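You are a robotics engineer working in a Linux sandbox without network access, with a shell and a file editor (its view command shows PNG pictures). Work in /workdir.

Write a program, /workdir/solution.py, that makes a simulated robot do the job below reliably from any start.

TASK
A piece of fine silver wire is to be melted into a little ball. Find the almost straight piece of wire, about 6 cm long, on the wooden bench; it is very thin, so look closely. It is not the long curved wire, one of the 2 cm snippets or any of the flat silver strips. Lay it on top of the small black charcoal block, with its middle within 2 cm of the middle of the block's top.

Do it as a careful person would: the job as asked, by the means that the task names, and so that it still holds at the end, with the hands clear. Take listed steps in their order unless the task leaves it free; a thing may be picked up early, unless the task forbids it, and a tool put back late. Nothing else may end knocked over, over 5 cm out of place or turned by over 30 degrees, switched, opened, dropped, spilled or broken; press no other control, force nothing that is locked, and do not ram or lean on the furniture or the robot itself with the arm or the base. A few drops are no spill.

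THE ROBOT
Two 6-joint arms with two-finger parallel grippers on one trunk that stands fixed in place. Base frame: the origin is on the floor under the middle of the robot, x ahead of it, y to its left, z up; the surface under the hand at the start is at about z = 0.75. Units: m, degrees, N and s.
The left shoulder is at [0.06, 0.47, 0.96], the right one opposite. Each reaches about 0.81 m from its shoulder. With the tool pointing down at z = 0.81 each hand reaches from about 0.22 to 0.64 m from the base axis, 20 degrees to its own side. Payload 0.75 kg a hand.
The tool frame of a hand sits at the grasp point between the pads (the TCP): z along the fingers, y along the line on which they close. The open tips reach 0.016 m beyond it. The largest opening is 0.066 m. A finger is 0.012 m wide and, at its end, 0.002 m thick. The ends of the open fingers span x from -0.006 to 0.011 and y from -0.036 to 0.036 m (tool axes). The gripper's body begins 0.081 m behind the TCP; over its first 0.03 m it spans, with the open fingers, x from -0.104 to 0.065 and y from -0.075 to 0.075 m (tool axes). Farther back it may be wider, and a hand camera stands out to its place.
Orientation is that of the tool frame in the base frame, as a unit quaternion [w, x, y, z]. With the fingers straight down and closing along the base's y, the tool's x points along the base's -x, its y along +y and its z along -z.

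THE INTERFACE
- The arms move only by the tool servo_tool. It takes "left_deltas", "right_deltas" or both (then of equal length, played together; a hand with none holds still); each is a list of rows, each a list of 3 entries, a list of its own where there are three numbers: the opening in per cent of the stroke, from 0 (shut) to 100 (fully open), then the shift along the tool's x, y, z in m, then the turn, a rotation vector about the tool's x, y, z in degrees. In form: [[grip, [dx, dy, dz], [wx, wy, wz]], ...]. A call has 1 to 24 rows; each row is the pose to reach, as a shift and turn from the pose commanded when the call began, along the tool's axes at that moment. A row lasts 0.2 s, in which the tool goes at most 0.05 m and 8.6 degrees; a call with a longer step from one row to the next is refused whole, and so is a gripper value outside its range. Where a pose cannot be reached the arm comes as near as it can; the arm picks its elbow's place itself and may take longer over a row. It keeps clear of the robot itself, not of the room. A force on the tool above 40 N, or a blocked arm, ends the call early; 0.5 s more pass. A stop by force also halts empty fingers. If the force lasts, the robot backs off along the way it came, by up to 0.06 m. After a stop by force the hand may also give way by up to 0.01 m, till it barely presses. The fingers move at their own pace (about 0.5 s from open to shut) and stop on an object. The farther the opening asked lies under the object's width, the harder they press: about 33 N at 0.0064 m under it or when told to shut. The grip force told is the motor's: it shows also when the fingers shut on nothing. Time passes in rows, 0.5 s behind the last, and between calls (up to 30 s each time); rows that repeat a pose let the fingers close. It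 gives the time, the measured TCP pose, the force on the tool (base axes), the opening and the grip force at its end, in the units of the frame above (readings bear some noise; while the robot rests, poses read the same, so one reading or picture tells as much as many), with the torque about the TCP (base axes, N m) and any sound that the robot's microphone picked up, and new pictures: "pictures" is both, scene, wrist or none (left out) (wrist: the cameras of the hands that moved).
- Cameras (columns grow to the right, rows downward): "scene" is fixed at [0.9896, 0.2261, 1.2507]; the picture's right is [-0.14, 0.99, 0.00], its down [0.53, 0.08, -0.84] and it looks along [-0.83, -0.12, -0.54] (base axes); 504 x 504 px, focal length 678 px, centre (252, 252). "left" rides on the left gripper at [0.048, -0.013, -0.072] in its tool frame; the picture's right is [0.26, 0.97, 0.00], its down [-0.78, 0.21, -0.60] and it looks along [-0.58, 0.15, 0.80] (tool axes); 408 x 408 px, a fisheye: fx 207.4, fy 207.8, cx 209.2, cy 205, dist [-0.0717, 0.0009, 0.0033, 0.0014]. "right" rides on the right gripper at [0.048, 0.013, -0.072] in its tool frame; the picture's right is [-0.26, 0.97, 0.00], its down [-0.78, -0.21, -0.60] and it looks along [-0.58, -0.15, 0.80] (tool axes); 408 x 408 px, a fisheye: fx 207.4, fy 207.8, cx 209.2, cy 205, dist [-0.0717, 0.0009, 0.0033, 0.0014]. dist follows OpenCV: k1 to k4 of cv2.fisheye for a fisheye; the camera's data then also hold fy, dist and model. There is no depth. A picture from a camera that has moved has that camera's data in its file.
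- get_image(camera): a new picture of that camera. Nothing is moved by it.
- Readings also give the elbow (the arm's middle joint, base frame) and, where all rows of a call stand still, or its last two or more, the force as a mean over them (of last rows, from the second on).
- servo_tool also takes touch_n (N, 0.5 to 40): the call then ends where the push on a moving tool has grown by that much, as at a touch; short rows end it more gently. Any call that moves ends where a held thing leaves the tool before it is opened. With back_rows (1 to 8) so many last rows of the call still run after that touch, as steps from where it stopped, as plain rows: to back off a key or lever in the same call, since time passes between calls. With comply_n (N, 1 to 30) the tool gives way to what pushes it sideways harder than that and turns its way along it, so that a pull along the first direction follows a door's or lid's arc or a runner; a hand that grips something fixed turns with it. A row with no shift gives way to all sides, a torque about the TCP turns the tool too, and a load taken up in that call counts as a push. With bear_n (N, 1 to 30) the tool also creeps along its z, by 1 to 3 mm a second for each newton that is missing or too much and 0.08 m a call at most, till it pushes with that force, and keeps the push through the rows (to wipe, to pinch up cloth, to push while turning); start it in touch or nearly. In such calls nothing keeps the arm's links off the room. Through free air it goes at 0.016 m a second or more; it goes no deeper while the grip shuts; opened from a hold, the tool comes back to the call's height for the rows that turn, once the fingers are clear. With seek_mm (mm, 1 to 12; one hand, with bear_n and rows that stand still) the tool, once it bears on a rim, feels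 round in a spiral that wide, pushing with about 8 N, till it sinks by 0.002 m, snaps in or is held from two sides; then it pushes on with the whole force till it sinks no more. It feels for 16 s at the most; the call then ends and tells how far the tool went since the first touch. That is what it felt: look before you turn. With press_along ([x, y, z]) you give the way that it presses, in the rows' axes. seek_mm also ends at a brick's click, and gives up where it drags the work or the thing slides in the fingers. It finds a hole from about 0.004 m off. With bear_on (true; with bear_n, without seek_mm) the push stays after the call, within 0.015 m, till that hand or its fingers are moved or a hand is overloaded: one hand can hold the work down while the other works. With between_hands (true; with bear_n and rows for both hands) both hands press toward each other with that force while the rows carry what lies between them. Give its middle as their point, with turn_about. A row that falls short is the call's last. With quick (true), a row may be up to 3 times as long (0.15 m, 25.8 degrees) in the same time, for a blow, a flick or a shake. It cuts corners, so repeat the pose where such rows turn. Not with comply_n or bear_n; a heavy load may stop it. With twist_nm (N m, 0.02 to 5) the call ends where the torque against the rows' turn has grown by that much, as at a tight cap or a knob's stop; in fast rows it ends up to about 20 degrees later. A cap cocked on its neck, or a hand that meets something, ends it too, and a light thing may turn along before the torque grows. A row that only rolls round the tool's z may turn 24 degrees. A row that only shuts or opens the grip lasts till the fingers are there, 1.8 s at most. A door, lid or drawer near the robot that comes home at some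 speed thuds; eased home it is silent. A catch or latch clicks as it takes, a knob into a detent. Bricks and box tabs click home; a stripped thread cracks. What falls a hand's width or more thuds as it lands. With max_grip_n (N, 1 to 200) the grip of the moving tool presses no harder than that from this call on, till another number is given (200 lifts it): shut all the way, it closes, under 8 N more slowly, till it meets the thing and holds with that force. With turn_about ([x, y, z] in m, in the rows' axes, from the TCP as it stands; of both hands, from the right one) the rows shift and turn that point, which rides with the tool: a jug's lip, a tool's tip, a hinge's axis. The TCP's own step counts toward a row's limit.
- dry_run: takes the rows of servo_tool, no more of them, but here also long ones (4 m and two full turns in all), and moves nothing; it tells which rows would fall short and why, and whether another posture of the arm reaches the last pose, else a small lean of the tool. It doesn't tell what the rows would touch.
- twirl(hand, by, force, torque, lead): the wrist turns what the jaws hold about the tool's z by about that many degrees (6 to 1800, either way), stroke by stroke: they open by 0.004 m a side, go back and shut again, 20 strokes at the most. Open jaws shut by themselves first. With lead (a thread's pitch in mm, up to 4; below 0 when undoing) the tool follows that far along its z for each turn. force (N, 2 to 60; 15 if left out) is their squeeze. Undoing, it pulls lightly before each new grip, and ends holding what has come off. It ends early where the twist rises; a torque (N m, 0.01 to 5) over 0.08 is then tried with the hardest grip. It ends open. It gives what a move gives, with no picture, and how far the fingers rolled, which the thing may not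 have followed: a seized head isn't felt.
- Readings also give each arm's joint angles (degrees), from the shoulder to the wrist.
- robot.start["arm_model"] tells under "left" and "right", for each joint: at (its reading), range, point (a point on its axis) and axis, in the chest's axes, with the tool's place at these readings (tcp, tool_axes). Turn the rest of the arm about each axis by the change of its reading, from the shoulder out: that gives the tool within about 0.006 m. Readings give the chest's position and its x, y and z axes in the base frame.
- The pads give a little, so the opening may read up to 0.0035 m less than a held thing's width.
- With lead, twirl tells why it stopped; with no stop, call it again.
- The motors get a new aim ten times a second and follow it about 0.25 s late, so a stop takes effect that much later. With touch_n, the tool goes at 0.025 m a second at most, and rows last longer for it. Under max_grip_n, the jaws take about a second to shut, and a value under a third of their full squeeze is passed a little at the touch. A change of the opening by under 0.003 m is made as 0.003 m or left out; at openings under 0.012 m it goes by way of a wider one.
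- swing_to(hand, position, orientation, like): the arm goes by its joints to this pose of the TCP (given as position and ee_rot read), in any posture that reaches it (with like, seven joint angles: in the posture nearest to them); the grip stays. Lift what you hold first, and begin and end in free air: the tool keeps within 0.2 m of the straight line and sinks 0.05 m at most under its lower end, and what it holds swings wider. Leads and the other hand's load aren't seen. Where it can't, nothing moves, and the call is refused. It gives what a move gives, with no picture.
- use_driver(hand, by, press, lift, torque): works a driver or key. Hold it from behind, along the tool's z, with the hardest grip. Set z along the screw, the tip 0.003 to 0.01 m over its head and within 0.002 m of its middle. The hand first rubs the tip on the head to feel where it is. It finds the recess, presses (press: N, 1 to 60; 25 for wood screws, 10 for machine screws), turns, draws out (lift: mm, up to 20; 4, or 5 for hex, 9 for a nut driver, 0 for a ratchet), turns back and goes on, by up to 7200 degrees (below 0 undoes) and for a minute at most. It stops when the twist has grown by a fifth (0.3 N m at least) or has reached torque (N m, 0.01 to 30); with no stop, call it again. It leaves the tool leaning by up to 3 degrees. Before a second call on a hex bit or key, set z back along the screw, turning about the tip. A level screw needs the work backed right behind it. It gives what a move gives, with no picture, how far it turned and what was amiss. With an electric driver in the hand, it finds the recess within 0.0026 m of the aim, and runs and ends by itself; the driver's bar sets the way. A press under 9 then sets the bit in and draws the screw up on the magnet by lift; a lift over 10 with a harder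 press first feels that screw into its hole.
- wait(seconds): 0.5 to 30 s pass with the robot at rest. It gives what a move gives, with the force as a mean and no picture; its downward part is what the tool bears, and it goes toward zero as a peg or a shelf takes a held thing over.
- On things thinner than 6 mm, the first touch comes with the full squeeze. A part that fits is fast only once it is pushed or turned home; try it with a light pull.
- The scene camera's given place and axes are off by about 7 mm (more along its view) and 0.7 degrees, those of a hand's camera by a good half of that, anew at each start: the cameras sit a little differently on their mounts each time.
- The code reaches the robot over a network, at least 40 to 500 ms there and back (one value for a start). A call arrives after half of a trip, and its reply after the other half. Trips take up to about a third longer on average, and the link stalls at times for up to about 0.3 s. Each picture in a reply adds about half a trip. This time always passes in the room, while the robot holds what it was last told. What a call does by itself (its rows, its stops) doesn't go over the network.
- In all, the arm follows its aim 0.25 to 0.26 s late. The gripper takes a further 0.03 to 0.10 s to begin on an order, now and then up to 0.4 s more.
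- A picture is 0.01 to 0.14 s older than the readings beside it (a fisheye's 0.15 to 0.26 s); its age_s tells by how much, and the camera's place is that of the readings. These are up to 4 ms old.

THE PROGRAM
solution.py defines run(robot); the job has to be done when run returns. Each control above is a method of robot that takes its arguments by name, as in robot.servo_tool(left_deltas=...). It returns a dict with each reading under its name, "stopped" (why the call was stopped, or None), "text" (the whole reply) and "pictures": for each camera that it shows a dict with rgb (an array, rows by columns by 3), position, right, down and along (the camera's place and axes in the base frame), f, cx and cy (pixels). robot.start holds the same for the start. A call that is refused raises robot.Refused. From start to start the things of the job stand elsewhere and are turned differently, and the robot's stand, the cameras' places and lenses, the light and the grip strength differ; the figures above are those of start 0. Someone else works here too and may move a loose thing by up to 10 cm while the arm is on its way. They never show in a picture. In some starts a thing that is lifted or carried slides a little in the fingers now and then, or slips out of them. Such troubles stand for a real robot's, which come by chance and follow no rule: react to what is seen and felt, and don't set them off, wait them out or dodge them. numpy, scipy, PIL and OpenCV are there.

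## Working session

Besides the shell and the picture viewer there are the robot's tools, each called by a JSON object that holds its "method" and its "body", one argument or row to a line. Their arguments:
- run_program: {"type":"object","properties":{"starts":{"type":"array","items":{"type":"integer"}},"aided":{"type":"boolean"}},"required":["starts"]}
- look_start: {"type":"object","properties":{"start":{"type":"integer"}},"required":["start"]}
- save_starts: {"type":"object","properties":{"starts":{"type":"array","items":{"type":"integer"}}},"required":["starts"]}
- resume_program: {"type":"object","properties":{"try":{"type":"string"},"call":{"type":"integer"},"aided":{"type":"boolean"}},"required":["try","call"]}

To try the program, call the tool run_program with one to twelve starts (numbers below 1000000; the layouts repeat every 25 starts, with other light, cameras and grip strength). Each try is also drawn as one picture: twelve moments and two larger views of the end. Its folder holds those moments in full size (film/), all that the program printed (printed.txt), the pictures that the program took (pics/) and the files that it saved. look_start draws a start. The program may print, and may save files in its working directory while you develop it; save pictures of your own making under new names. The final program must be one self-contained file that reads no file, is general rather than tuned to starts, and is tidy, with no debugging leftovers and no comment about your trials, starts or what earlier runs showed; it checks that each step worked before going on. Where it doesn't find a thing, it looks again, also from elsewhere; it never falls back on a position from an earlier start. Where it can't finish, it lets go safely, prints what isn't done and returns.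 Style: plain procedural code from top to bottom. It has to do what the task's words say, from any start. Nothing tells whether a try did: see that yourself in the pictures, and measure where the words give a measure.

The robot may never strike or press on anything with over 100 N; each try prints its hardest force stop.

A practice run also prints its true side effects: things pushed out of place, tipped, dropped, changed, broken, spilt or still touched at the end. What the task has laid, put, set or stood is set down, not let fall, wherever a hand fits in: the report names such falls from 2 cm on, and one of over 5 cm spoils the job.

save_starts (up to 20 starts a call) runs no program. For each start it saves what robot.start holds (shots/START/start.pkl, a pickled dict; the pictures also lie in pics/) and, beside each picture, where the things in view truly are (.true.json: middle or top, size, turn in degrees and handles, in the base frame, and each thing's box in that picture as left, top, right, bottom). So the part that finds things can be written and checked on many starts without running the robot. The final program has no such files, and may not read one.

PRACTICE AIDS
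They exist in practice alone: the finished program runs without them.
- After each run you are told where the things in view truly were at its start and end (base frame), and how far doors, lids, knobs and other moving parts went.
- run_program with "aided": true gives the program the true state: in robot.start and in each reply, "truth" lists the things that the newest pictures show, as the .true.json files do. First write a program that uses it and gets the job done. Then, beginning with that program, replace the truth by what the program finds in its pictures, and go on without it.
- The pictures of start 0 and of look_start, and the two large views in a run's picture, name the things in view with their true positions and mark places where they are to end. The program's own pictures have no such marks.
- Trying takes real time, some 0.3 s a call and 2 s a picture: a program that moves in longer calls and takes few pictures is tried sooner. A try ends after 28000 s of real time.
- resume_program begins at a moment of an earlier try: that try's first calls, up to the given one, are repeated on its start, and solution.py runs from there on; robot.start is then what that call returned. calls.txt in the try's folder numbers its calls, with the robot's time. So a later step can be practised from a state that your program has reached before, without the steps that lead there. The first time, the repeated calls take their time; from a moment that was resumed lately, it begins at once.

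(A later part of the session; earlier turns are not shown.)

{"method": "run_program", "body": {
  "starts": [1,2,13,14],
  "aided": true
}}

```text
start 1: the program ran to its end; ended at 227 s after 132 calls; force stops 0; side effects: none; picture: runs/045_start1/film.png
truly, at the start (base frame, m): charcoal block middle [0.568, 0.169, 0.76], turned 11.0 degrees; torch igniter button middle [0.585, -0.075, 0.897], slid to -0.0 (shut 0.0, open 0.005); torch gas knob middle [0.585, -0.1, 0.875], turned to 0.0 degrees (shut 0.0, open 120.0); butane blowtorch middle [0.585, -0.059, 0.821], turned -90.0 degrees; long silver offcut middle [0.38, 0.231, 0.75], turned -90.0 degrees; short silver offcut middle [0.394, 0.228, 0.75], turned -90.0 degrees; brass tweezers arm middle [0.439, 0.227, 0.755], turned to -0.0 degrees (shut 0.0, open 4.0); silver bezel strip middle [0.328, 0.204, 0.751], turned -90.0 degrees; brass tweezers middle [0.44, 0.221, 0.755], turned 46.0 degrees; narrow silver ring middle [0.515, -0.18, 0.756], turned -90.0 degrees; soldering block middle [0.409, 0.456, 0.786], turned -69.0 degrees; first silver bezel strip bend middle [0.336, 0.186, 0.75], turned to 0.0 degrees (shut 0.0, open 80.0); third hand jaw middle [0.58, 0.339, 0.826], turned to -0.0 degrees (shut 0.0, open 10.0); fourth silver bezel strip bend middle [0.358, 0.141, 0.752], turned to 0.0 degrees (shut 0.0, open 80.0); second silver bezel strip bend middle [0.345, 0.17, 0.75], turned to 0.0 degrees (shut 0.0, open 80.0); soldering pick middle [0.434, 0.177, 0.754], turned 43.0 degrees
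truly, at the end (base frame, m): short silver wire middle [0.562, 0.159, 0.77], turned -156.0 degrees; charcoal block middle [0.568, 0.169, 0.76], turned 11.0 degrees; third hand swivel middle [0.61, 0.271, 0.818], turned to 0.0 degrees (shut -80.0, open 80.0); third hand arm middle [0.59, 0.301, 0.818], turned to 0.0 degrees (shut -25.0, open 50.0); third hand jaw middle [0.58, 0.339, 0.826], turned to -0.0 degrees (shut 0.0, open 10.0); pink stone middle [0.489, 0.175, 0.752], turned -90.0 degrees; silver star plate middle [0.487, 0.176, 0.75], turned -90.0 degrees; lilac case lid middle [0.728, 0.096, 0.822], turned to -0.0 degrees (shut 0.0, open 105.0); third hand stand middle [0.611, 0.272, 0.781], turned -90.0 degrees; opal stone middle [0.468, 0.148, 0.751], turned -90.0 degrees; purple stone middle [0.466, 0.142, 0.752], turned -90.0 degrees; opal stone middle [0.468, 0.137, 0.751], turned -90.0 degrees; red stone middle [0.475, 0.114, 0.752], turned -60.0 degrees; silver star plate middle [0.464, 0.143, 0.75], turned -90.0 degrees; silver star plate middle [0.47, 0.115, 0.75], turned -90.0 degrees; white stone middle [0.47, 0.113, 0.751], turned -90.0 degrees
truly, parts that move: torch igniter button slides from 0 (shut) to 5 (open) mm: -0 at the start, -0 to -0 on the way, -0 at the end; torch gas knob turns from 0 (shut) to 120 (open) degrees: 0 at the start, 0 to 0 on the way, 0 at the end; brass tweezers arm turns from 0 (shut) to 4 (open) degrees: -0 at the start, -0 to -0 on the way, -0 at the end; first silver bezel strip bend turns from 0 (shut) to 80 (open) degrees: 0 at the start, 0 to 0 on the way, 0 at the end; third hand jaw turns from 0 (shut) to 10 (open) degrees: -0 at the start, -0 to -0 on the way, -0 at the end; fourth silver bezel strip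 bend turns from 0 (shut) to 80 (open) degrees: 0 at the start, 0 to 0 on the way, 0 at the end; second silver bezel strip bend turns from 0 (shut) to 80 (open) degrees: 0 at the start, 0 to 0 on the way, 0 at the end; third hand arm turns from -25 (shut) to 50 (open) degrees: 0 at the start, 0 to 0 on the way, 0 at the end
Done: the wire lies on the charcoal block.

start 2: the program ran to its end; ended at 274 s after 142 calls; force stops 0; side effects: none; picture: runs/045_start2/film.png
truly, at the start (base frame, m): short silver wire middle [0.354, 0.12, 0.75], turned -90.0 degrees; charcoal block middle [0.488, 0.017, 0.76], turned -32.0 degrees; third hand jaw middle [0.58, 0.339, 0.826], turned to -0.0 degrees (shut 0.0, open 10.0); third hand arm middle [0.59, 0.301, 0.818], turned to 0.0 degrees (shut -25.0, open 50.0); third hand swivel middle [0.61, 0.271, 0.818], turned to 0.0 degrees (shut -80.0, open 80.0); brass tweezers arm middle [0.439, 0.227, 0.755], turned to -0.0 degrees (shut 0.0, open 4.0); brass tweezers middle [0.44, 0.221, 0.755], turned 46.0 degrees; soldering block middle [0.409, 0.456, 0.786], turned -69.0 degrees; short silver offcut middle [0.394, 0.228, 0.75], turned -90.0 degrees; long silver offcut middle [0.38, 0.231, 0.75], turned -90.0 degrees; soldering board middle [0.451, 0.465, 0.771], turned -90.0 degrees; third hand stand middle [0.611, 0.272, 0.781], turned -90.0 degrees; silver star plate middle [0.487, 0.176, 0.75], turned -90.0 degrees; torch igniter button middle [0.585, -0.075, 0.897], slid to -0.0 (shut 0.0, open 0.005); soldering pick middle [0.434, 0.177, 0.754], turned 43.0 degrees; wire rack middle [0.443, 0.476, 0.757], turned -90.0 degrees
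truly, at the end (base frame, m): short silver wire middle [0.488, 0.017, 0.769], turned -130.0 degrees; charcoal block middle [0.488, 0.017, 0.76], turned -32.0 degrees; torch igniter button middle [0.585, -0.075, 0.897], slid to -0.0 (shut 0.0, open 0.005); torch gas knob middle [0.585, -0.1, 0.875], turned to 0.0 degrees (shut 0.0, open 120.0); butane blowtorch middle [0.585, -0.059, 0.821], turned -90.0 degrees; thin silver offcut middle [0.447, 0.086, 0.75], turned -90.0 degrees; silver star plate middle [0.47, 0.115, 0.75], turned -90.0 degrees; first long silver wire bend middle [0.417, 0.064, 0.75], turned to -0.0 degrees (shut 0.0, open 80.0); second long silver wire bend middle [0.415, 0.029, 0.75], turned to -0.0 degrees (shut 0.0, open 80.0); silver star plate middle [0.464, 0.143, 0.75], turned -90.0 degrees; long silver wire middle [0.403, 0.096, 0.75], turned -90.0 degrees; third long silver wire bend middle [0.394, 0.0, 0.75], turned to -0.0 degrees (shut 0.0, open 80.0); silver star plate middle [0.487, 0.176, 0.75], turned -90.0 degrees; soldering pick middle [0.434, 0.177, 0.754], turned 43.0 degrees; fourth silver bezel strip bend middle [0.358, 0.141, 0.752], turned to 0.0 degrees (shut 0.0, open 80.0); brass tweezers middle [0.44, 0.221, 0.755], turned 46.0 degrees
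truly, parts that move: third hand jaw turns from 0 (shut) to 10 (open) degrees: -0 at the start, -0 to -0 on the way, -0 at the end; third hand arm turns from -25 (shut) to 50 (open) degrees: 0 at the start, 0 to 0 on the way, 0 at the end; third hand swivel turns from -80 (shut) to 80 (open) degrees: 0 at the start, 0 to 0 on the way, 0 at the end; brass tweezers arm turns from 0 (shut) to 4 (open) degrees: -0 at the start, -0 to -0 on the way, -0 at the end; torch igniter button slides from 0 (shut) to 5 (open) mm: -0 at the start, -0 to -0 on the way, -0 at the end; second long silver wire bend turns from 0 (shut) to 80 (open) degrees: -0 at the start, -0 to -0 on the way, -0 at the end; first long silver wire bend turns from 0 (shut) to 80 (open) degrees: -0 at the start, -0 to -0 on the way, -0 at the end; third long silver wire bend turns from 0 (shut) to 80 (open) degrees: -0 at the start, -0 to -0 on the way, -0 at the end
Done: the wire lies on the charcoal block.

start 13: the program ran to its end; ended at 256 s after 144 calls; force stops 0; side effects: none; picture: runs/045_start13/film.png
truly, at the start (base frame, m): short silver wire middle [0.422, 0.091, 0.75], turned -90.0 degrees; charcoal block middle [0.629, 0.174, 0.76], turned -11.0 degrees; silver bezel strip middle [0.378, 0.254, 0.751], turned -90.0 degrees; long silver offcut middle [0.43, 0.281, 0.75], turned -90.0 degrees; first silver bezel strip bend middle [0.386, 0.236, 0.75], turned to 0.0 degrees (shut 0.0, open 80.0); short silver offcut middle [0.444, 0.278, 0.75], turned -90.0 degrees; second silver bezel strip bend middle [0.395, 0.22, 0.75], turned to 0.0 degrees (shut 0.0, open 80.0); third silver bezel strip bend middle [0.402, 0.204, 0.751], turned to 0.0 degrees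 (shut 0.0, open 80.0); brass tweezers middle [0.49, 0.271, 0.755], turned 46.0 degrees; fourth silver bezel strip bend middle [0.408, 0.191, 0.752], turned to 0.0 degrees (shut 0.0, open 80.0); brass tweezers arm middle [0.489, 0.277, 0.755], turned to -0.0 degrees (shut 0.0, open 4.0); soldering pick middle [0.484, 0.227, 0.754], turned 43.0 degrees; torch igniter button middle [0.635, -0.025, 0.897], slid to -0.0 (shut 0.0, open 0.005); soldering block middle [0.458, 0.506, 0.786], turned -69.0 degrees; torch gas knob middle [0.635, -0.05, 0.875], turned to 0.0 degrees (shut 0.0, open 120.0); steel bench block middle [0.4, -0.25, 0.76], turned -86.0 degrees
truly, at the end (base frame, m): short silver wire middle [0.633, 0.167, 0.77], turned -148.0 degrees; charcoal block middle [0.629, 0.174, 0.76], turned -11.0 degrees; third hand swivel middle [0.66, 0.321, 0.818], turned to 0.0 degrees (shut -80.0, open 80.0); lilac case lid middle [0.778, 0.147, 0.822], turned to -0.0 degrees (shut 0.0, open 105.0); third hand arm middle [0.64, 0.351, 0.818], turned to 0.0 degrees (shut -25.0, open 50.0); third hand jaw middle [0.63, 0.389, 0.826], turned to -0.0 degrees (shut 0.0, open 10.0); pink stone middle [0.539, 0.225, 0.752], turned -90.0 degrees; third hand stand middle [0.66, 0.322, 0.781], turned -90.0 degrees; silver star plate middle [0.536, 0.226, 0.75], turned -90.0 degrees; steel heat shield middle [0.761, 0.295, 0.785], turned -90.0 degrees; lilac case middle [0.778, 0.147, 0.784], turned -90.0 degrees; red stone middle [0.525, 0.164, 0.752], turned -60.0 degrees; opal stone middle [0.518, 0.198, 0.751], turned -90.0 degrees; opal stone middle [0.518, 0.187, 0.751], turned -90.0 degrees; purple stone middle [0.516, 0.193, 0.752], turned -90.0 degrees; silver star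 plate middle [0.52, 0.165, 0.75], turned -90.0 degrees
truly, parts that move: first silver bezel strip bend turns from 0 (shut) to 80 (open) degrees: 0 at the start, 0 to 0 on the way, 0 at the end; second silver bezel strip bend turns from 0 (shut) to 80 (open) degrees: 0 at the start, 0 to 0 on the way, 0 at the end; third silver bezel strip bend turns from 0 (shut) to 80 (open) degrees: 0 at the start, 0 to 0 on the way, 0 at the end; fourth silver bezel strip bend turns from 0 (shut) to 80 (open) degrees: 0 at the start, 0 to 0 on the way, 0 at the end; brass tweezers arm turns from 0 (shut) to 4 (open) degrees: -0 at the start, -0 to -0 on the way, -0 at the end; torch igniter button slides from 0 (shut) to 5 (open) mm: -0 at the start, -0 to -0 on the way, -0 at the end; torch gas knob turns from 0 (shut) to 120 (open) degrees: 0 at the start, 0 to 0 on the way, 0 at the end; lilac case lid turns from 0 (shut) to 105 (open) degrees: -0 at the start, -0 to -0 on the way, -0 at the end
Done: the wire lies on the charcoal block.

start 14: the program ran to its end; ended at 215 s after 127 calls; force stops 0; side effects: none; picture: runs/045_start14/film.png
truly, at the start (base frame, m): charcoal block middle [0.557, 0.162, 0.76], turned -11.0 degrees; torch igniter button middle [0.585, -0.075, 0.897], slid to -0.0 (shut 0.0, open 0.005); fourth silver bezel strip bend middle [0.358, 0.141, 0.752], turned to 0.0 degrees (shut 0.0, open 80.0); torch gas knob middle [0.585, -0.1, 0.875], turned to 0.0 degrees (shut 0.0, open 120.0); third silver bezel strip bend middle [0.352, 0.154, 0.751], turned to 0.0 degrees (shut 0.0, open 80.0); silver star plate middle [0.47, 0.115, 0.75], turned -90.0 degrees; soldering block middle [0.409, 0.456, 0.786], turned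 -69.0 degrees; butane blowtorch middle [0.585, -0.059, 0.821], turned -90.0 degrees; second silver bezel strip bend middle [0.345, 0.17, 0.75], turned to 0.0 degrees (shut 0.0, open 80.0); soldering pick middle [0.434, 0.177, 0.754], turned 43.0 degrees; silver star plate middle [0.464, 0.143, 0.75], turned -90.0 degrees; third hand jaw middle [0.58, 0.339, 0.826], turned to -0.0 degrees (shut 0.0, open 10.0); first silver bezel strip bend middle [0.336, 0.186, 0.75], turned to 0.0 degrees (shut 0.0, open 80.0); long silver offcut middle [0.38, 0.231, 0.75], turned -90.0 degrees; short silver offcut middle [0.394, 0.228, 0.75], turned -90.0 degrees; brass tweezers arm middle [0.439, 0.227, 0.755], turned to -0.0 degrees (shut 0.0, open 4.0)
truly, at the end (base frame, m): short silver wire middle [0.559, 0.159, 0.77], turned -173.0 degrees; charcoal block middle [0.556, 0.164, 0.76], turned -11.0 degrees; third hand swivel middle [0.61, 0.271, 0.818], turned to 0.0 degrees (shut -80.0, open 80.0); third hand arm middle [0.59, 0.301, 0.818], turned to 0.0 degrees (shut -25.0, open 50.0); third hand jaw middle [0.58, 0.339, 0.826], turned to -0.0 degrees (shut 0.0, open 10.0); lilac case lid middle [0.728, 0.096, 0.822], turned to -0.0 degrees (shut 0.0, open 105.0); third hand stand middle [0.611, 0.272, 0.781], turned -90.0 degrees; pink stone middle [0.489, 0.175, 0.752], turned -90.0 degrees; white stone middle [0.49, 0.18, 0.751], turned -90.0 degrees; white stone middle [0.49, 0.169, 0.751], turned -90.0 degrees; silver star plate middle [0.487, 0.176, 0.75], turned -90.0 degrees; steel heat shield middle [0.712, 0.245, 0.785], turned -90.0 degrees; green stone middle [0.467, 0.151, 0.751], turned -90.0 degrees; opal stone middle [0.468, 0.148, 0.751], turned -90.0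 degrees; purple stone middle [0.466, 0.142, 0.752], turned -90.0 degrees; silver star plate middle [0.464, 0.143, 0.75], turned -90.0 degrees
truly, parts that move: torch igniter button slides from 0 (shut) to 5 (open) mm: -0 at the start, -0 to -0 on the way, -0 at the end; fourth silver bezel strip bend turns from 0 (shut) to 80 (open) degrees: 0 at the start, 0 to 0 on the way, 0 at the end; torch gas knob turns from 0 (shut) to 120 (open) degrees: 0 at the start, 0 to 0 on the way, 0 at the end; third silver bezel strip bend turns from 0 (shut) to 80 (open) degrees: 0 at the start, 0 to 0 on the way, 0 at the end; second silver bezel strip bend turns from 0 (shut) to 80 (open) degrees: 0 at the start, 0 to 0 on the way, 0 at the end; third hand jaw turns from 0 (shut) to 10 (open) degrees: -0 at the start, -0 to -0 on the way, -0 at the end; first silver bezel strip bend turns from 0 (shut) to 80 (open) degrees: 0 at the start, 0 to 0 on the way, 0 at the end; brass tweezers arm turns from 0 (shut) to 4 (open) degrees: -0 at the start, -0 to -0 on the way, -0 at the end
Done: the wire lies on the charcoal block.
```

```bash
cd /workdir; for s in 1 2 13 14; do echo == $s; cat runs/045_start$s/notes.txt | cut -c1-170; done
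```

```text
== 1
tips [ 6.4 -4.1 11. ] 0.0
survey 8 block [564, 167, 750] 0 0.75 torch [578, -73, 750] edge 246
guesses 0.87[309, 22] 0.49[446, 74] 0.47[295, -74] 0.44[469, 212]
  look [309, 21] -68 1 score 0.91 miss [0, 0] 0 truth ([316, 23, 750], -90.0, 0)
  look [310, 21] -67 1 score 0.92 miss [0, 1] 1 truth ([316, 23, 750], -90.0, 0)
stroke grip 52 tool 23 lean 1 r 0.517 land True [-2, -2, 1] to [310, 21] -30 n 4
  look [310, 23] -47 1 score 0.82 miss [-2, 3] -17 truth ([316, 25, 750], -69.0, 0)
stroke grip 52 tool -137 lean 1 r 0.512 land True [1, 1, 1] to [309, 24] -9 n 4
  look [311, 26] -10 1 score 0.86 miss [1, 2] -1 truth ([316, 28, 750], -33.0, 0)
stroke grip 52 tool -100 lean 1 r 0.510 land True [2, 0, 2] to [277, 27] 0 n 3
  look [281, 30] -4 1 score 0.85 miss [3, 3] -4 truth ([286, 32, 750], -25.0, 0)
stroke grip 0 tool -93 lean 0 r 0.498 land True [0, 0, 2] to [256, 32] -4 n 2
  look [255, 35] -4 1 score 0.71 miss [0, 1] -1 truth ([261, 37, 750], -27.0, 0)
gripped [0, -1, -9] gap 0.0 25.5 overhang 19 ([261, 37, 761], -20.0, 18)
  in hand 0.71 change [-6, 2, 1] 4 at [309, 30, 792] ([321, 34, 802], -20.0, 18)
lay strain 2.4
lay strain 2.2
  in hand 0.65 change [-3, 0, 0] -2 at [569, 173, 792] ([567, 166, 803], -155.0, 24)
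tool 42 10 block [564, 167, 750] [568, 169, 760]
  block seen 1525 [0.73 0.83 0.95]
down [1, 0, 1] ([562, 159, 793], -155.0, 22)
loose 0.0039 ([562, 159, 770], -156.0, 0)
laid 0.64 [-4, -19, 0] ([562, 159, 770], -156.0, 0) [568, 169, 760]
laid 0.72 [-8, -8, 0] ([562, 159, 770], -156.0, 0) [568, 169, 760]
  block seen 1525 [0.74 0.84 0.96]
== 2
tips [ 1.2  1.2 21. ] 0.1
survey 8 block [492, 24, 750] -35 0.77 torch [586, -63, 750] edge 255
guesses 0.91[357, 127] 0.44[589, 187] 0.39[506, 296] 0.35[422, -99]
  look [359, 125] -66 1 score 0.81 miss [2, 1] 1 truth ([354, 120, 750], -90.0, 0)
  look [359, 126] -67 1 score 0.83 miss [0, 0] 0 truth ([354, 120, 750], -90.0, 0)
stroke grip 52 tool 24 lean 0 r 0.450 land True [0, -1, 1] to [313, 126] -68 n 4
  look [312, 126] -70 1 score 0.77 miss [0, -1] -1 truth ([308, 119, 750], -93.0, 0)
stroke grip 52 tool 20 lean 0 r 0.421 land True [1, 1, 1] to [286, 126] -52 n 4
  look [286, 126] -53 1 score 0.87 miss [0, -2] 0 truth ([281, 120, 750], -77.0, 0)
stroke grip 52 tool 37 lean 1 r 0.407 land True [3, -1, 1] to [286, 126] -15 n 4
  look [285, 126] -26 1 score 0.62 miss [-1, -2] -11 truth ([279, 120, 750], -49.0, 0)
stroke grip 52 tool 64 lean 1 r 0.406 land True [3, -2, 1] to [286, 126] 0 n 2
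  look [287, 125] 0 1 score 0.61 miss [0, -1] 0 truth ([280, 119, 750], -24.0, 0)
stroke grip 0 tool 90 lean 0 r 0.411 land True [0, 0, 1] to [266, 125] 0 n 2
  look [263, 126] -2 1 score 0.73 miss [-2, 0] -2 truth ([259, 121, 750], -25.0, 0)
gripped [2, -1, -6] gap 0.0 31.4 overhang 22 ([259, 123, 752], -17.0, 20)
  in hand 0.55 change [4, -4, -1] 6 at [326, 129, 790] ([320, 123, 791], -16.0, 21)
lay strain 1.4
lay strain 1.2
  in hand 0.36 change [-2, -2, 1] -2 at [483, 10, 802] ([478, 3, 804], -137.0, 43)
tool 58 25 block [492, 24, 750] [488, 17, 760]
  block seen 1525 [0.51 0.57 0.65]
down [0, 1, -2] ([486, 18, 779], -137.0, 44)
loose 0.0038 ([488, 17, 769], -130.0, 68)
laid 0.53 [0, 3, 0] ([488, 17, 769], -130.0, 68) [488, 17, 760]
  block seen 1525 [0.58 0.65 0.72]
== 13
tips [ 0.5  3.  17.5] 0.3
survey 8 block [638, 172, 750] -10 0.54 torch [637, -23, 750] edge 301
guesses 0.63[423, 91] 0.39[434, 293] 0.34[544, 219] 0.33[502, -150]
  look [424, 89] -67 1 score 0.76 miss [2, 0] 0 truth ([422, 91, 750], -90.0, 0)
  look [424, 89] -67 1 score 0.64 miss [0, 0] 0 truth ([422, 91, 750], -90.0, 0)
stroke grip 52 tool 23 lean 1 r 0.525 land True [2, -2, 2] to [379, 90] -68 n 4
  look [379, 91] -70 1 score 0.69 miss [0, 1] -2 truth ([378, 92, 750], -93.0, 0)
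stroke grip 52 tool 20 lean 0 r 0.493 land True [0, -3, 2] to [364, 90] -45 n 3
  look [360, 89] -47 1 score 0.57 miss [0, 1] -1 truth ([359, 89, 750], -69.0, 0)
stroke grip 52 tool 43 lean 0 r 0.483 land True [2, 0, 2] to [360, 90] -9 n 4
  look [362, 90] -19 1 score 0.68 miss [2, 1] -10 truth ([361, 91, 750], -43.0, 0)
stroke grip 52 tool 70 lean 1 r 0.484 land True [3, -2, 2] to [335, 90] 0 n 4
  look [338, 89] -6 1 score 0.55 miss [3, -1] -6 truth ([336, 90, 750], -29.0, 0)
stroke grip 0 tool 83 lean 0 r 0.475 land True [2, 1, 2] to [312, 92] -6 n 2
  look [312, 94] -6 1 score 0.52 miss [0, 0] 0 truth ([310, 94, 750], -28.0, 0)
  look2 [312, 94] -5 1 score 0.53 miss [0, 0] 1 truth ([310, 94, 750], -28.0, 0)
gripped [2, -5, -3] gap 0.0 27.7 overhang 19 ([310, 94, 752], -21.0, 25)
  in hand 0.85 change [0, 1, 0] 6 at [368, 92, 783] ([366, 92, 785], -21.0, 25)
lay strain 2.9
lay strain 2.7
  in hand 0.54 change [-6, -1, 2] -2 at [639, 171, 788] ([633, 167, 790], -149.0, 13)
tool 58 25 block [638, 172, 750] [629, 174, 760]
  block seen 1525 [0.22 0.32 0.43]
down [1, -1, 1] ([633, 168, 779], -149.0, 13)
loose 0.0038 ([633, 167, 770], -148.0, 0)
laid 0.57 [-2, -4, 0] ([633, 167, 770], -148.0, 0) [629, 174, 760]
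  block seen 1525 [0.32 0.37 0.45]
== 14
tips [ 1.6 -1.3 18.8] 0.3
survey 8 block [566, 162, 750] -10 0.68 torch [586, -70, 750] edge 253
guesses 0.94[359, 113] 0.52[420, -111] 0.38[303, -62] 0.38[455, 78]
  look [360, 111] -68 1 score 0.85 miss [2, 0] -1 truth ([356, 110, 750], -90.0, 0)
  look [360, 111] -68 1 score 0.88 miss [0, 0] 0 truth ([356, 110, 750], -90.0, 0)
stroke grip 52 tool 23 lean 1 r 0.467 land True [1, -1, 2] to [316, 111] -68 n 4
  look [316, 112] -68 1 score 0.81 miss [-1, 0] -1 truth ([313, 110, 750], -90.0, 0)
stroke grip 52 tool 22 lean 0 r 0.440 land True [1, 0, 2] to [297, 111] -40 n 4
  look [296, 111] -43 1 score 0.85 miss [-1, 0] -1 truth ([292, 109, 750], -66.0, 0)
stroke grip 52 tool 46 lean 0 r 0.427 land True [0, 0, 2] to [286, 111] -9 n 4
  look [285, 111] -12 1 score 0.82 miss [-1, 1] -3 truth ([280, 108, 750], -34.0, 0)
stroke grip 0 tool 78 lean 1 r 0.430 land True [1, -1, 2] to [265, 115] -12 n 2
  look [263, 116] -12 1 score 0.77 miss [-1, 0] 0 truth ([259, 113, 750], -34.0, 0)
gripped [1, -1, -8] gap 0.0 22.7 overhang 21 ([260, 115, 753], -27.0, 21)
  in hand 0.75 change [0, -2, 0] 6 at [319, 106, 790] ([316, 104, 793], -28.0, 22)
lay strain 2.4
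lay strain 2.2
  in hand 0.65 change [-1, -2, 1] -2 at [567, 162, 797] ([562, 161, 800], -172.0, 34)
tool 26 14 block [566, 162, 750] [557, 162, 760]
  block seen 1517 [0.48 0.56 0.63]
down [0, -1, -1] ([560, 159, 783], -170.0, 32)
loose 0.0039 ([559, 159, 770], -173.0, 0)
laid 0.71 [0, 0, 0] ([559, 159, 770], -173.0, 0) [556, 164, 760]
  block seen 1525 [0.41 0.54 0.62]
```

View /workdir/runs/045_start1/film.png

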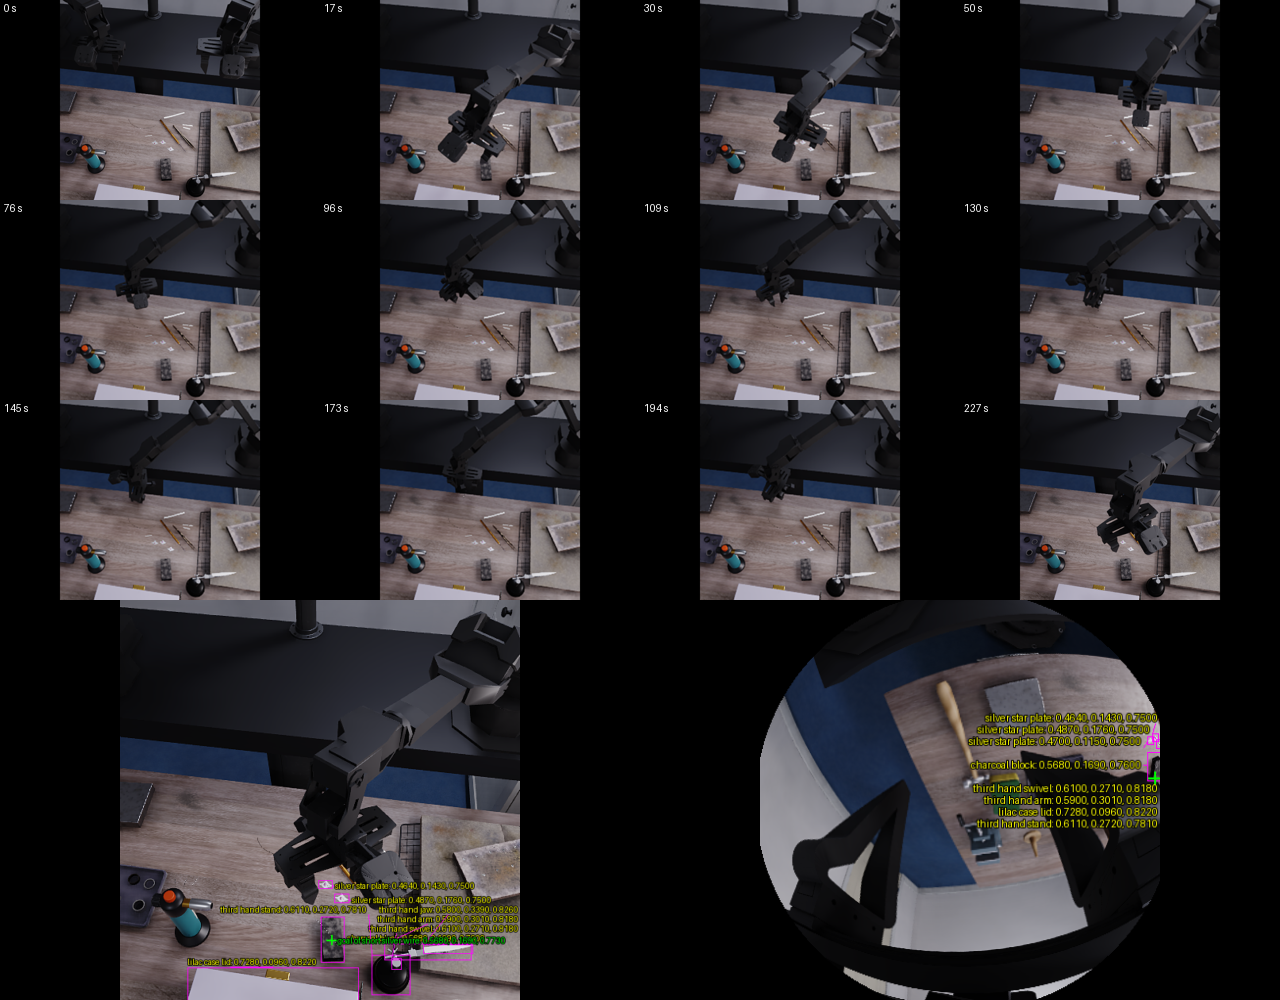

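{"method": "run_program", "body": {
  "starts": [4,5,6,10,12],
  "aided": true
}}

```text
start 4: the program ran to its end; ended at 291 s after 160 calls; force stops 0; side effects: none; picture: runs/046_start4/film.png
truly, at the start (base frame, m): charcoal block middle [0.593, 0.199, 0.76], turned -160.0 degrees; brass tweezers middle [0.44, 0.271, 0.755], turned 46.0 degrees; short silver offcut middle [0.394, 0.278, 0.75], turned -90.0 degrees; long silver offcut middle [0.38, 0.281, 0.75], turned -90.0 degrees; brass tweezers arm middle [0.439, 0.277, 0.755], turned to -0.0 degrees (shut 0.0, open 4.0); soldering pick middle [0.434, 0.227, 0.754], turned 43.0 degrees; first silver bezel strip bend middle [0.336, 0.236, 0.75], turned to 0.0 degrees (shut 0.0, open 80.0); silver bezel strip middle [0.328, 0.254, 0.751], turned -90.0 degrees; second silver bezel strip bend middle [0.345, 0.22, 0.75], turned to 0.0 degrees (shut 0.0, open 80.0); third silver bezel strip bend middle [0.352, 0.204, 0.751], turned to 0.0 degrees (shut 0.0, open 80.0); fourth silver bezel strip bend middle [0.358, 0.191, 0.752], turned to 0.0 degrees (shut 0.0, open 80.0); silver star plate middle [0.464, 0.194, 0.75], turned -90.0 degrees; silver star plate middle [0.486, 0.226, 0.75], turned -90.0 degrees; silver star plate middle [0.47, 0.165, 0.75], turned -90.0 degrees; third hand arm middle [0.59, 0.351, 0.818], turned to 0.0 degrees (shut -25.0, open 50.0); thin silver offcut middle [0.447, 0.136, 0.75], turned -90.0 degrees
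truly, at the end (base frame, m): short silver wire middle [0.596, 0.197, 0.77], turned 176.0 degrees; charcoal block middle [0.593, 0.199, 0.76], turned -160.0 degrees; third hand swivel middle [0.61, 0.321, 0.818], turned to 0.0 degrees (shut -80.0, open 80.0); lilac case lid middle [0.728, 0.147, 0.822], turned to -0.0 degrees (shut 0.0, open 105.0); third hand arm middle [0.59, 0.351, 0.818], turned to 0.0 degrees (shut -25.0, open 50.0); steel heat shield middle [0.711, 0.295, 0.785], turned -90.0 degrees; third hand jaw middle [0.58, 0.389, 0.826], turned to -0.0 degrees (shut 0.0, open 10.0); third hand stand middle [0.61, 0.322, 0.781], turned -90.0 degrees; lilac case middle [0.728, 0.147, 0.784], turned -90.0 degrees; pink stone middle [0.489, 0.225, 0.752], turned -90.0 degrees; white stone middle [0.49, 0.231, 0.751], turned -90.0 degrees; silver star plate middle [0.486, 0.226, 0.75], turned -90.0 degrees; torch igniter button middle [0.585, -0.025, 0.897], slid to -0.0 (shut 0.0, open 0.005); silver star plate middle [0.464, 0.194, 0.75], turned -90.0 degrees; silver star plate middle [0.47, 0.165, 0.75], turned -90.0 degrees; brass tweezers arm middle [0.439, 0.277, 0.755], turned to -0.0 degrees (shut 0.0, open 4.0)
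truly, parts that move: brass tweezers arm turns from 0 (shut) to 4 (open) degrees: -0 at the start, -0 to -0 on the way, -0 at the end; first silver bezel strip bend turns from 0 (shut) to 80 (open) degrees: 0 at the start, 0 to 0 on the way, 0 at the end; second silver bezel strip bend turns from 0 (shut) to 80 (open) degrees: 0 at the start, 0 to 0 on the way, 0 at the end; third silver bezel strip bend turns from 0 (shut) to 80 (open) degrees: 0 at the start, 0 to 0 on the way, 0 at the end; fourth silver bezel strip bend turns from 0 (shut) to 80 (open) degrees: 0 at the start, 0 to 0 on the way, 0 at the end; third hand arm turns from -25 (shut) to 50 (open) degrees: 0 at the start, 0 to 0 on the way, 0 at the end; third hand jaw turns from 0 (shut) to 10 (open) degrees: -0 at the start, -0 to -0 on the way, -0 at the end; torch igniter button slides from 0 (shut) to 5 (open) mm: -0 at the start, -0 to -0 on the way, -0 at the end
Done: the wire lies on the charcoal block.

start 5: the program ran to its end; ended at 251 s after 150 calls; force stops 0; side effects: none; picture: runs/046_start5/film.png
truly, at the start (base frame, m): charcoal block middle [0.529, 0.084, 0.76], turned -25.0 degrees; brass tweezers middle [0.44, 0.271, 0.755], turned 46.0 degrees; brass tweezers arm middle [0.439, 0.277, 0.755], turned to -0.0 degrees (shut 0.0, open 4.0); soldering pick middle [0.434, 0.227, 0.754], turned 43.0 degrees; short silver offcut middle [0.394, 0.278, 0.75], turned -90.0 degrees; long silver offcut middle [0.38, 0.281, 0.75], turned -90.0 degrees; second silver bezel strip bend middle [0.345, 0.22, 0.75], turned to 0.0 degrees (shut 0.0, open 80.0); first silver bezel strip bend middle [0.336, 0.236, 0.75], turned to 0.0 degrees (shut 0.0, open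 80.0); third silver bezel strip bend middle [0.352, 0.204, 0.751], turned to 0.0 degrees (shut 0.0, open 80.0); fourth silver bezel strip bend middle [0.358, 0.191, 0.752], turned to 0.0 degrees (shut 0.0, open 80.0); silver bezel strip middle [0.328, 0.254, 0.751], turned -90.0 degrees; silver star plate middle [0.464, 0.193, 0.75], turned -90.0 degrees; silver star plate middle [0.487, 0.226, 0.75], turned -90.0 degrees; silver star plate middle [0.47, 0.165, 0.75], turned -90.0 degrees; thin silver offcut middle [0.447, 0.136, 0.75], turned -90.0 degrees; third hand arm middle [0.59, 0.351, 0.818], turned to 0.0 degrees (shut -25.0, open 50.0)
truly, at the end (base frame, m): short silver wire middle [0.528, 0.1, 0.768], turned 92.0 degrees; charcoal block middle [0.528, 0.084, 0.76], turned -25.0 degrees; torch igniter button middle [0.585, -0.025, 0.897], slid to -0.0 (shut 0.0, open 0.005); torch gas knob middle [0.585, -0.05, 0.875], turned to 0.0 degrees (shut 0.0, open 120.0); butane blowtorch middle [0.585, -0.009, 0.821], turned -90.0 degrees; thin silver offcut middle [0.447, 0.136, 0.75], turned -90.0 degrees; second long silver wire bend middle [0.415, 0.079, 0.75], turned to -0.0 degrees (shut 0.0, open 80.0); silver star plate middle [0.47, 0.165, 0.75], turned -90.0 degrees; first long silver wire bend middle [0.418, 0.114, 0.75], turned to -0.0 degrees (shut 0.0, open 80.0); third long silver wire bend middle [0.394, 0.05, 0.75], turned to -0.0 degrees (shut 0.0, open 80.0); long silver wire middle [0.403, 0.146, 0.75], turned -90.0 degrees; lilac case lid middle [0.728, 0.146, 0.822], turned to -0.0 degrees (shut 0.0, open 105.0); soldering pick middle [0.434, 0.227, 0.754], turned 43.0 degrees; wide silver ring middle [0.56, -0.13, 0.76], turned -90.0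 degrees; narrow silver ring middle [0.515, -0.13, 0.756], turned -90.0 degrees; lilac case middle [0.729, 0.146, 0.784], turned -90.0 degrees
truly, parts that move: brass tweezers arm turns from 0 (shut) to 4 (open) degrees: -0 at the start, -0 to -0 on the way, -0 at the end; second silver bezel strip bend turns from 0 (shut) to 80 (open) degrees: 0 at the start, 0 to 0 on the way, 0 at the end; first silver bezel strip bend turns from 0 (shut) to 80 (open) degrees: 0 at the start, 0 to 0 on the way, 0 at the end; third silver bezel strip bend turns from 0 (shut) to 80 (open) degrees: 0 at the start, 0 to 0 on the way, 0 at the end; fourth silver bezel strip bend turns from 0 (shut) to 80 (open) degrees: 0 at the start, 0 to 0 on the way, 0 at the end; third hand arm turns from -25 (shut) to 50 (open) degrees: 0 at the start, 0 to 0 on the way, 0 at the end; third hand jaw turns from 0 (shut) to 10 (open) degrees: -0 at the start, -0 to -0 on the way, -0 at the end; torch igniter button slides from 0 (shut) to 5 (open) mm: -0 at the start, -0 to -0 on the way, -0 at the end
Done: the wire lies on the charcoal block.

start 6: the program ran to its end; ended at 1031 s after 650 calls; force stops 3, the hardest at 40 N; side effects: wire short on the floor; wire short was dropped, not set down; picture: runs/046_start6/film.png
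truly, at the start (base frame, m): short silver wire middle [0.437, 0.131, 0.75], turned -90.0 degrees; charcoal block middle [0.522, 0.137, 0.76], turned 95.0 degrees; third long silver wire bend middle [0.394, 0.0, 0.75], turned to -0.0 degrees (shut 0.0, open 80.0); long silver offcut middle [0.38, 0.231, 0.75], turned -90.0 degrees; short silver offcut middle [0.394, 0.228, 0.75], turned -90.0 degrees; second long silver wire bend middle [0.415, 0.029, 0.75], turned to -0.0 degrees (shut 0.0, open 80.0); brass tweezers middle [0.44, 0.221, 0.755], turned 46.0 degrees; brass tweezers arm middle [0.439, 0.227, 0.755], turned to -0.0 degrees (shut 0.0, open 4.0); silver bezel strip middle [0.328, 0.204, 0.751], turned -90.0 degrees; first silver bezel strip bend middle [0.336, 0.186, 0.75], turned to 0.0 degrees (shut 0.0, open 80.0); second silver bezel strip bend middle [0.345, 0.17, 0.75], turned to 0.0 degrees (shut 0.0, open 80.0); soldering pick middle [0.434, 0.177, 0.754], turned 43.0 degrees; torch igniter button middle [0.585, -0.075, 0.897], slid to -0.0 (shut 0.0, open 0.005); third silver bezel strip bend middle [0.352, 0.154, 0.751], turned to 0.0 degrees (shut 0.0, open 80.0); fourth silver bezel strip bend middle [0.358, 0.141, 0.752], turned to 0.0 degrees (shut 0.0, open 80.0); torch gas knob middle [0.585, -0.1, 0.875], turned to 0.0 degrees (shut 0.0, open 120.0)
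truly, at the end (base frame, m): charcoal block middle [0.522, 0.137, 0.76], turned 95.0 degrees; silver star plate middle [0.47, 0.115, 0.75], turned -90.0 degrees; thin silver offcut middle [0.447, 0.086, 0.75], turned -90.0 degrees; silver star plate middle [0.464, 0.144, 0.75], turned -90.0 degrees; soldering pick middle [0.434, 0.177, 0.754], turned 43.0 degrees; first long silver wire bend middle [0.41, 0.054, 0.75], turned to -0.0 degrees (shut 0.0, open 80.0); long silver wire middle [0.389, 0.082, 0.75], turned -78.0 degrees; silver star plate middle [0.486, 0.176, 0.75], turned -90.0 degrees; torch igniter button middle [0.585, -0.075, 0.897], slid to -0.0 (shut 0.0, open 0.005); brass tweezers middle [0.423, 0.213, 0.757], turned 47.0 degrees; second long silver wire bend middle [0.415, 0.019, 0.75], turned to -0.0 degrees (shut 0.0, open 80.0); fourth silver bezel strip bend middle [0.358, 0.141, 0.752], turned to 0.0 degrees (shut 0.0, open 80.0); brass tweezers arm middle [0.423, 0.219, 0.756], turned to -0.0 degrees (shut 0.0, open 4.0); third silver bezel strip bend middle [0.352, 0.154, 0.751], turned to 0.0 degrees (shut 0.0, open 80.0); second silver bezel strip bend middle [0.345, 0.17, 0.75], turned to 0.0 degrees (shut 0.0, open 80.0); third long silver wire bend middle [0.401, -0.014, 0.75], turned to -0.0 degrees (shut 0.0, open 80.0)
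truly, parts that move: third long silver wire bend turns from 0 (shut) to 80 (open) degrees: -0 at the start, -0 to -0 on the way, -0 at the end; second long silver wire bend turns from 0 (shut) to 80 (open) degrees: -0 at the start, -0 to -0 on the way, -0 at the end; brass tweezers arm turns from 0 (shut) to 4 (open) degrees: -0 at the start, -0 to 0.2 on the way, -0 at the end; first silver bezel strip bend turns from 0 (shut) to 80 (open) degrees: 0 at the start, 0 to 0 on the way, 0 at the end; second silver bezel strip bend turns from 0 (shut) to 80 (open) degrees: 0 at the start, 0 to 0 on the way, 0 at the end; torch igniter button slides from 0 (shut) to 5 (open) mm: -0 at the start, -0 to -0 on the way, -0 at the end; third silver bezel strip bend turns from 0 (shut) to 80 (open) degrees: 0 at the start, 0 to 0 on the way, 0 at the end; fourth silver bezel strip bend turns from 0 (shut) to 80 (open) degrees: 0 at the start, 0 to 0 on the way, 0 at the end
Not done: the wire is not seen to lie on the block; the short wire was not found on the bench

start 10: the program ran to its end; ended at 575 s after 321 calls; force stops 0; side effects: wire short on the floor; picture: runs/046_start10/film.png
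truly, at the start (base frame, m): short silver wire middle [0.404, 0.121, 0.75], turned -90.0 degrees; charcoal block middle [0.537, 0.136, 0.76], turned -84.0 degrees; torch igniter button middle [0.585, -0.025, 0.897], slid to -0.0 (shut 0.0, open 0.005); torch gas knob middle [0.585, -0.05, 0.875], turned to 0.0 degrees (shut 0.0, open 120.0); long silver offcut middle [0.38, 0.281, 0.75], turned -90.0 degrees; short silver offcut middle [0.394, 0.278, 0.75], turned -90.0 degrees; brass tweezers arm middle [0.439, 0.277, 0.755], turned to -0.0 degrees (shut 0.0, open 4.0); brass tweezers middle [0.44, 0.271, 0.755], turned 46.0 degrees; silver bezel strip middle [0.328, 0.254, 0.751], turned -90.0 degrees; first silver bezel strip bend middle [0.336, 0.236, 0.75], turned to 0.0 degrees (shut 0.0, open 80.0); soldering pick middle [0.434, 0.227, 0.754], turned 43.0 degrees; second silver bezel strip bend middle [0.345, 0.22, 0.75], turned to 0.0 degrees (shut 0.0, open 80.0); third hand jaw middle [0.58, 0.389, 0.826], turned to -0.0 degrees (shut 0.0, open 10.0); butane blowtorch middle [0.585, -0.009, 0.821], turned -90.0 degrees; third silver bezel strip bend middle [0.352, 0.204, 0.751], turned to 0.0 degrees (shut 0.0, open 80.0); third hand arm middle [0.59, 0.351, 0.818], turned to 0.0 degrees (shut -25.0, open 50.0)
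truly, at the end (base frame, m): charcoal block middle [0.537, 0.136, 0.76], turned -84.0 degrees; third hand arm middle [0.59, 0.351, 0.818], turned to 0.0 degrees (shut -25.0, open 50.0); pink stone middle [0.489, 0.225, 0.752], turned -90.0 degrees; silver star plate middle [0.487, 0.226, 0.75], turned -90.0 degrees; brass tweezers arm middle [0.439, 0.277, 0.755], turned to -0.0 degrees (shut 0.0, open 4.0); purple stone middle [0.466, 0.192, 0.752], turned -90.0 degrees; brass tweezers middle [0.44, 0.271, 0.755], turned 46.0 degrees; silver star plate middle [0.464, 0.193, 0.75], turned -90.0 degrees; soldering pick middle [0.434, 0.227, 0.754], turned 43.0 degrees; red stone middle [0.475, 0.164, 0.752], turned -60.0 degrees; silver star plate middle [0.47, 0.165, 0.75], turned -90.0 degrees; short silver offcut middle [0.394, 0.278, 0.75], turned -90.0 degrees; third hand stand middle [0.611, 0.322, 0.781], turned -90.0 degrees; thin silver offcut middle [0.447, 0.136, 0.75], turned -90.0 degrees; long silver offcut middle [0.38, 0.281, 0.75], turned -90.0 degrees; long silver wire middle [0.403, 0.146, 0.75], turned -90.0 degrees
truly, parts that move: torch igniter button slides from 0 (shut) to 5 (open) mm: -0 at the start, -0 to -0 on the way, -0 at the end; torch gas knob turns from 0 (shut) to 120 (open) degrees: 0 at the start, 0 to 0 on the way, 0 at the end; brass tweezers arm turns from 0 (shut) to 4 (open) degrees: -0 at the start, -0 to -0 on the way, -0 at the end; first silver bezel strip bend turns from 0 (shut) to 80 (open) degrees: 0 at the start, 0 to 0 on the way, 0 at the end; second silver bezel strip bend turns from 0 (shut) to 80 (open) degrees: 0 at the start, 0 to 0 on the way, 0 at the end; third hand jaw turns from 0 (shut) to 10 (open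) degrees: -0 at the start, -0 to -0 on the way, -0 at the end; third silver bezel strip bend turns from 0 (shut) to 80 (open) degrees: 0 at the start, 0 to 0 on the way, 0 at the end; third hand arm turns from -25 (shut) to 50 (open) degrees: 0 at the start, 0 to 0 on the way, 0 at the end
Not done: the wire is not seen to lie on the block; the short wire was not found on the bench

start 12: the program ran to its end; ended at 250 s after 157 calls; force stops 0; side effects: wire long was pushed out of place; picture: runs/046_start12/film.png
truly, at the start (base frame, m): short silver wire middle [0.406, 0.024, 0.751], turned -89.0 degrees; charcoal block middle [0.457, 0.107, 0.76], turned -120.0 degrees; torch igniter button middle [0.585, -0.025, 0.897], slid to -0.0 (shut 0.0, open 0.005); torch gas knob middle [0.585, -0.05, 0.875], turned to 0.0 degrees (shut 0.0, open 120.0); fourth silver bezel strip bend middle [0.358, 0.191, 0.752], turned to 0.0 degrees (shut 0.0, open 80.0); third silver bezel strip bend middle [0.352, 0.204, 0.751], turned to 0.0 degrees (shut 0.0, open 80.0); steel bench block middle [0.35, -0.25, 0.76], turned -86.0 degrees; soldering pick middle [0.434, 0.227, 0.754], turned 43.0 degrees; second silver bezel strip bend middle [0.345, 0.22, 0.75], turned to 0.0 degrees (shut 0.0, open 80.0); first silver bezel strip bend middle [0.336, 0.236, 0.75], turned to 0.0 degrees (shut 0.0, open 80.0); silver bezel strip middle [0.328, 0.254, 0.751], turned -90.0 degrees; brass tweezers middle [0.44, 0.271, 0.755], turned 46.0 degrees; narrow silver ring middle [0.515, -0.13, 0.756], turned -90.0 degrees; first long silver wire bend middle [0.418, 0.114, 0.75], turned to -0.0 degrees (shut 0.0, open 80.0); purple stone middle [0.466,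 0.192, 0.752], turned -90.0 degrees; blackened silver ring middle [0.51, -0.162, 0.757], turned -90.0 degrees
truly, at the end (base frame, m): short silver wire middle [0.455, 0.108, 0.771], turned 43.0 degrees; charcoal block middle [0.457, 0.107, 0.76], turned -120.0 degrees; torch igniter button middle [0.585, -0.025, 0.897], slid to -0.0 (shut 0.0, open 0.005); torch gas knob middle [0.585, -0.05, 0.875], turned to 0.0 degrees (shut 0.0, open 120.0); first long silver wire bend middle [0.465, 0.049, 0.75], turned to 0.0 degrees (shut 0.0, open 80.0); thin silver offcut middle [0.447, 0.136, 0.75], turned -90.0 degrees; long silver wire middle [0.486, 0.021, 0.75], turned 153.0 degrees; butane blowtorch middle [0.585, -0.009, 0.821], turned -90.0 degrees; red stone middle [0.475, 0.164, 0.752], turned -60.0 degrees; silver star plate middle [0.47, 0.165, 0.75], turned -90.0 degrees; opal stone middle [0.468, 0.187, 0.751], turned -90.0 degrees; purple stone middle [0.466, 0.192, 0.752], turned -90.0 degrees; silver star plate middle [0.464, 0.193, 0.75], turned -90.0 degrees; soldering pick middle [0.434, 0.227, 0.754], turned 43.0 degrees; fourth silver bezel strip bend middle [0.358, 0.191, 0.752], turned to 0.0 degrees (shut 0.0, open 80.0); silver star plate middle [0.487, 0.226, 0.75], turned -90.0 degrees
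truly, parts that move: torch igniter button slides from 0 (shut) to 5 (open) mm: -0 at the start, -0 to -0 on the way, -0 at the end; torch gas knob turns from 0 (shut) to 120 (open) degrees: 0 at the start, 0 to 0 on the way, 0 at the end; fourth silver bezel strip bend turns from 0 (shut) to 80 (open) degrees: 0 at the start, 0 to 0 on the way, 0 at the end; third silver bezel strip bend turns from 0 (shut) to 80 (open) degrees: 0 at the start, 0 to 0 on the way, 0 at the end; second silver bezel strip bend turns from 0 (shut) to 80 (open) degrees: 0 at the start, 0 to 0 on the way, 0 at the end; first silver bezel strip bend turns from 0 (shut) to 80 (open) degrees: 0 at the start, 0 to 0 on the way, 0 at the end; first long silver wire bend turns from 0 (shut) to 80 (open) degrees: -0 at the start, -0 to -0 on the way, 0 at the end; brass tweezers arm turns from 0 (shut) to 4 (open) degrees: -0 at the start, -0 to -0 on the way, -0 at the end
Done: the wire lies on the charcoal block.
```

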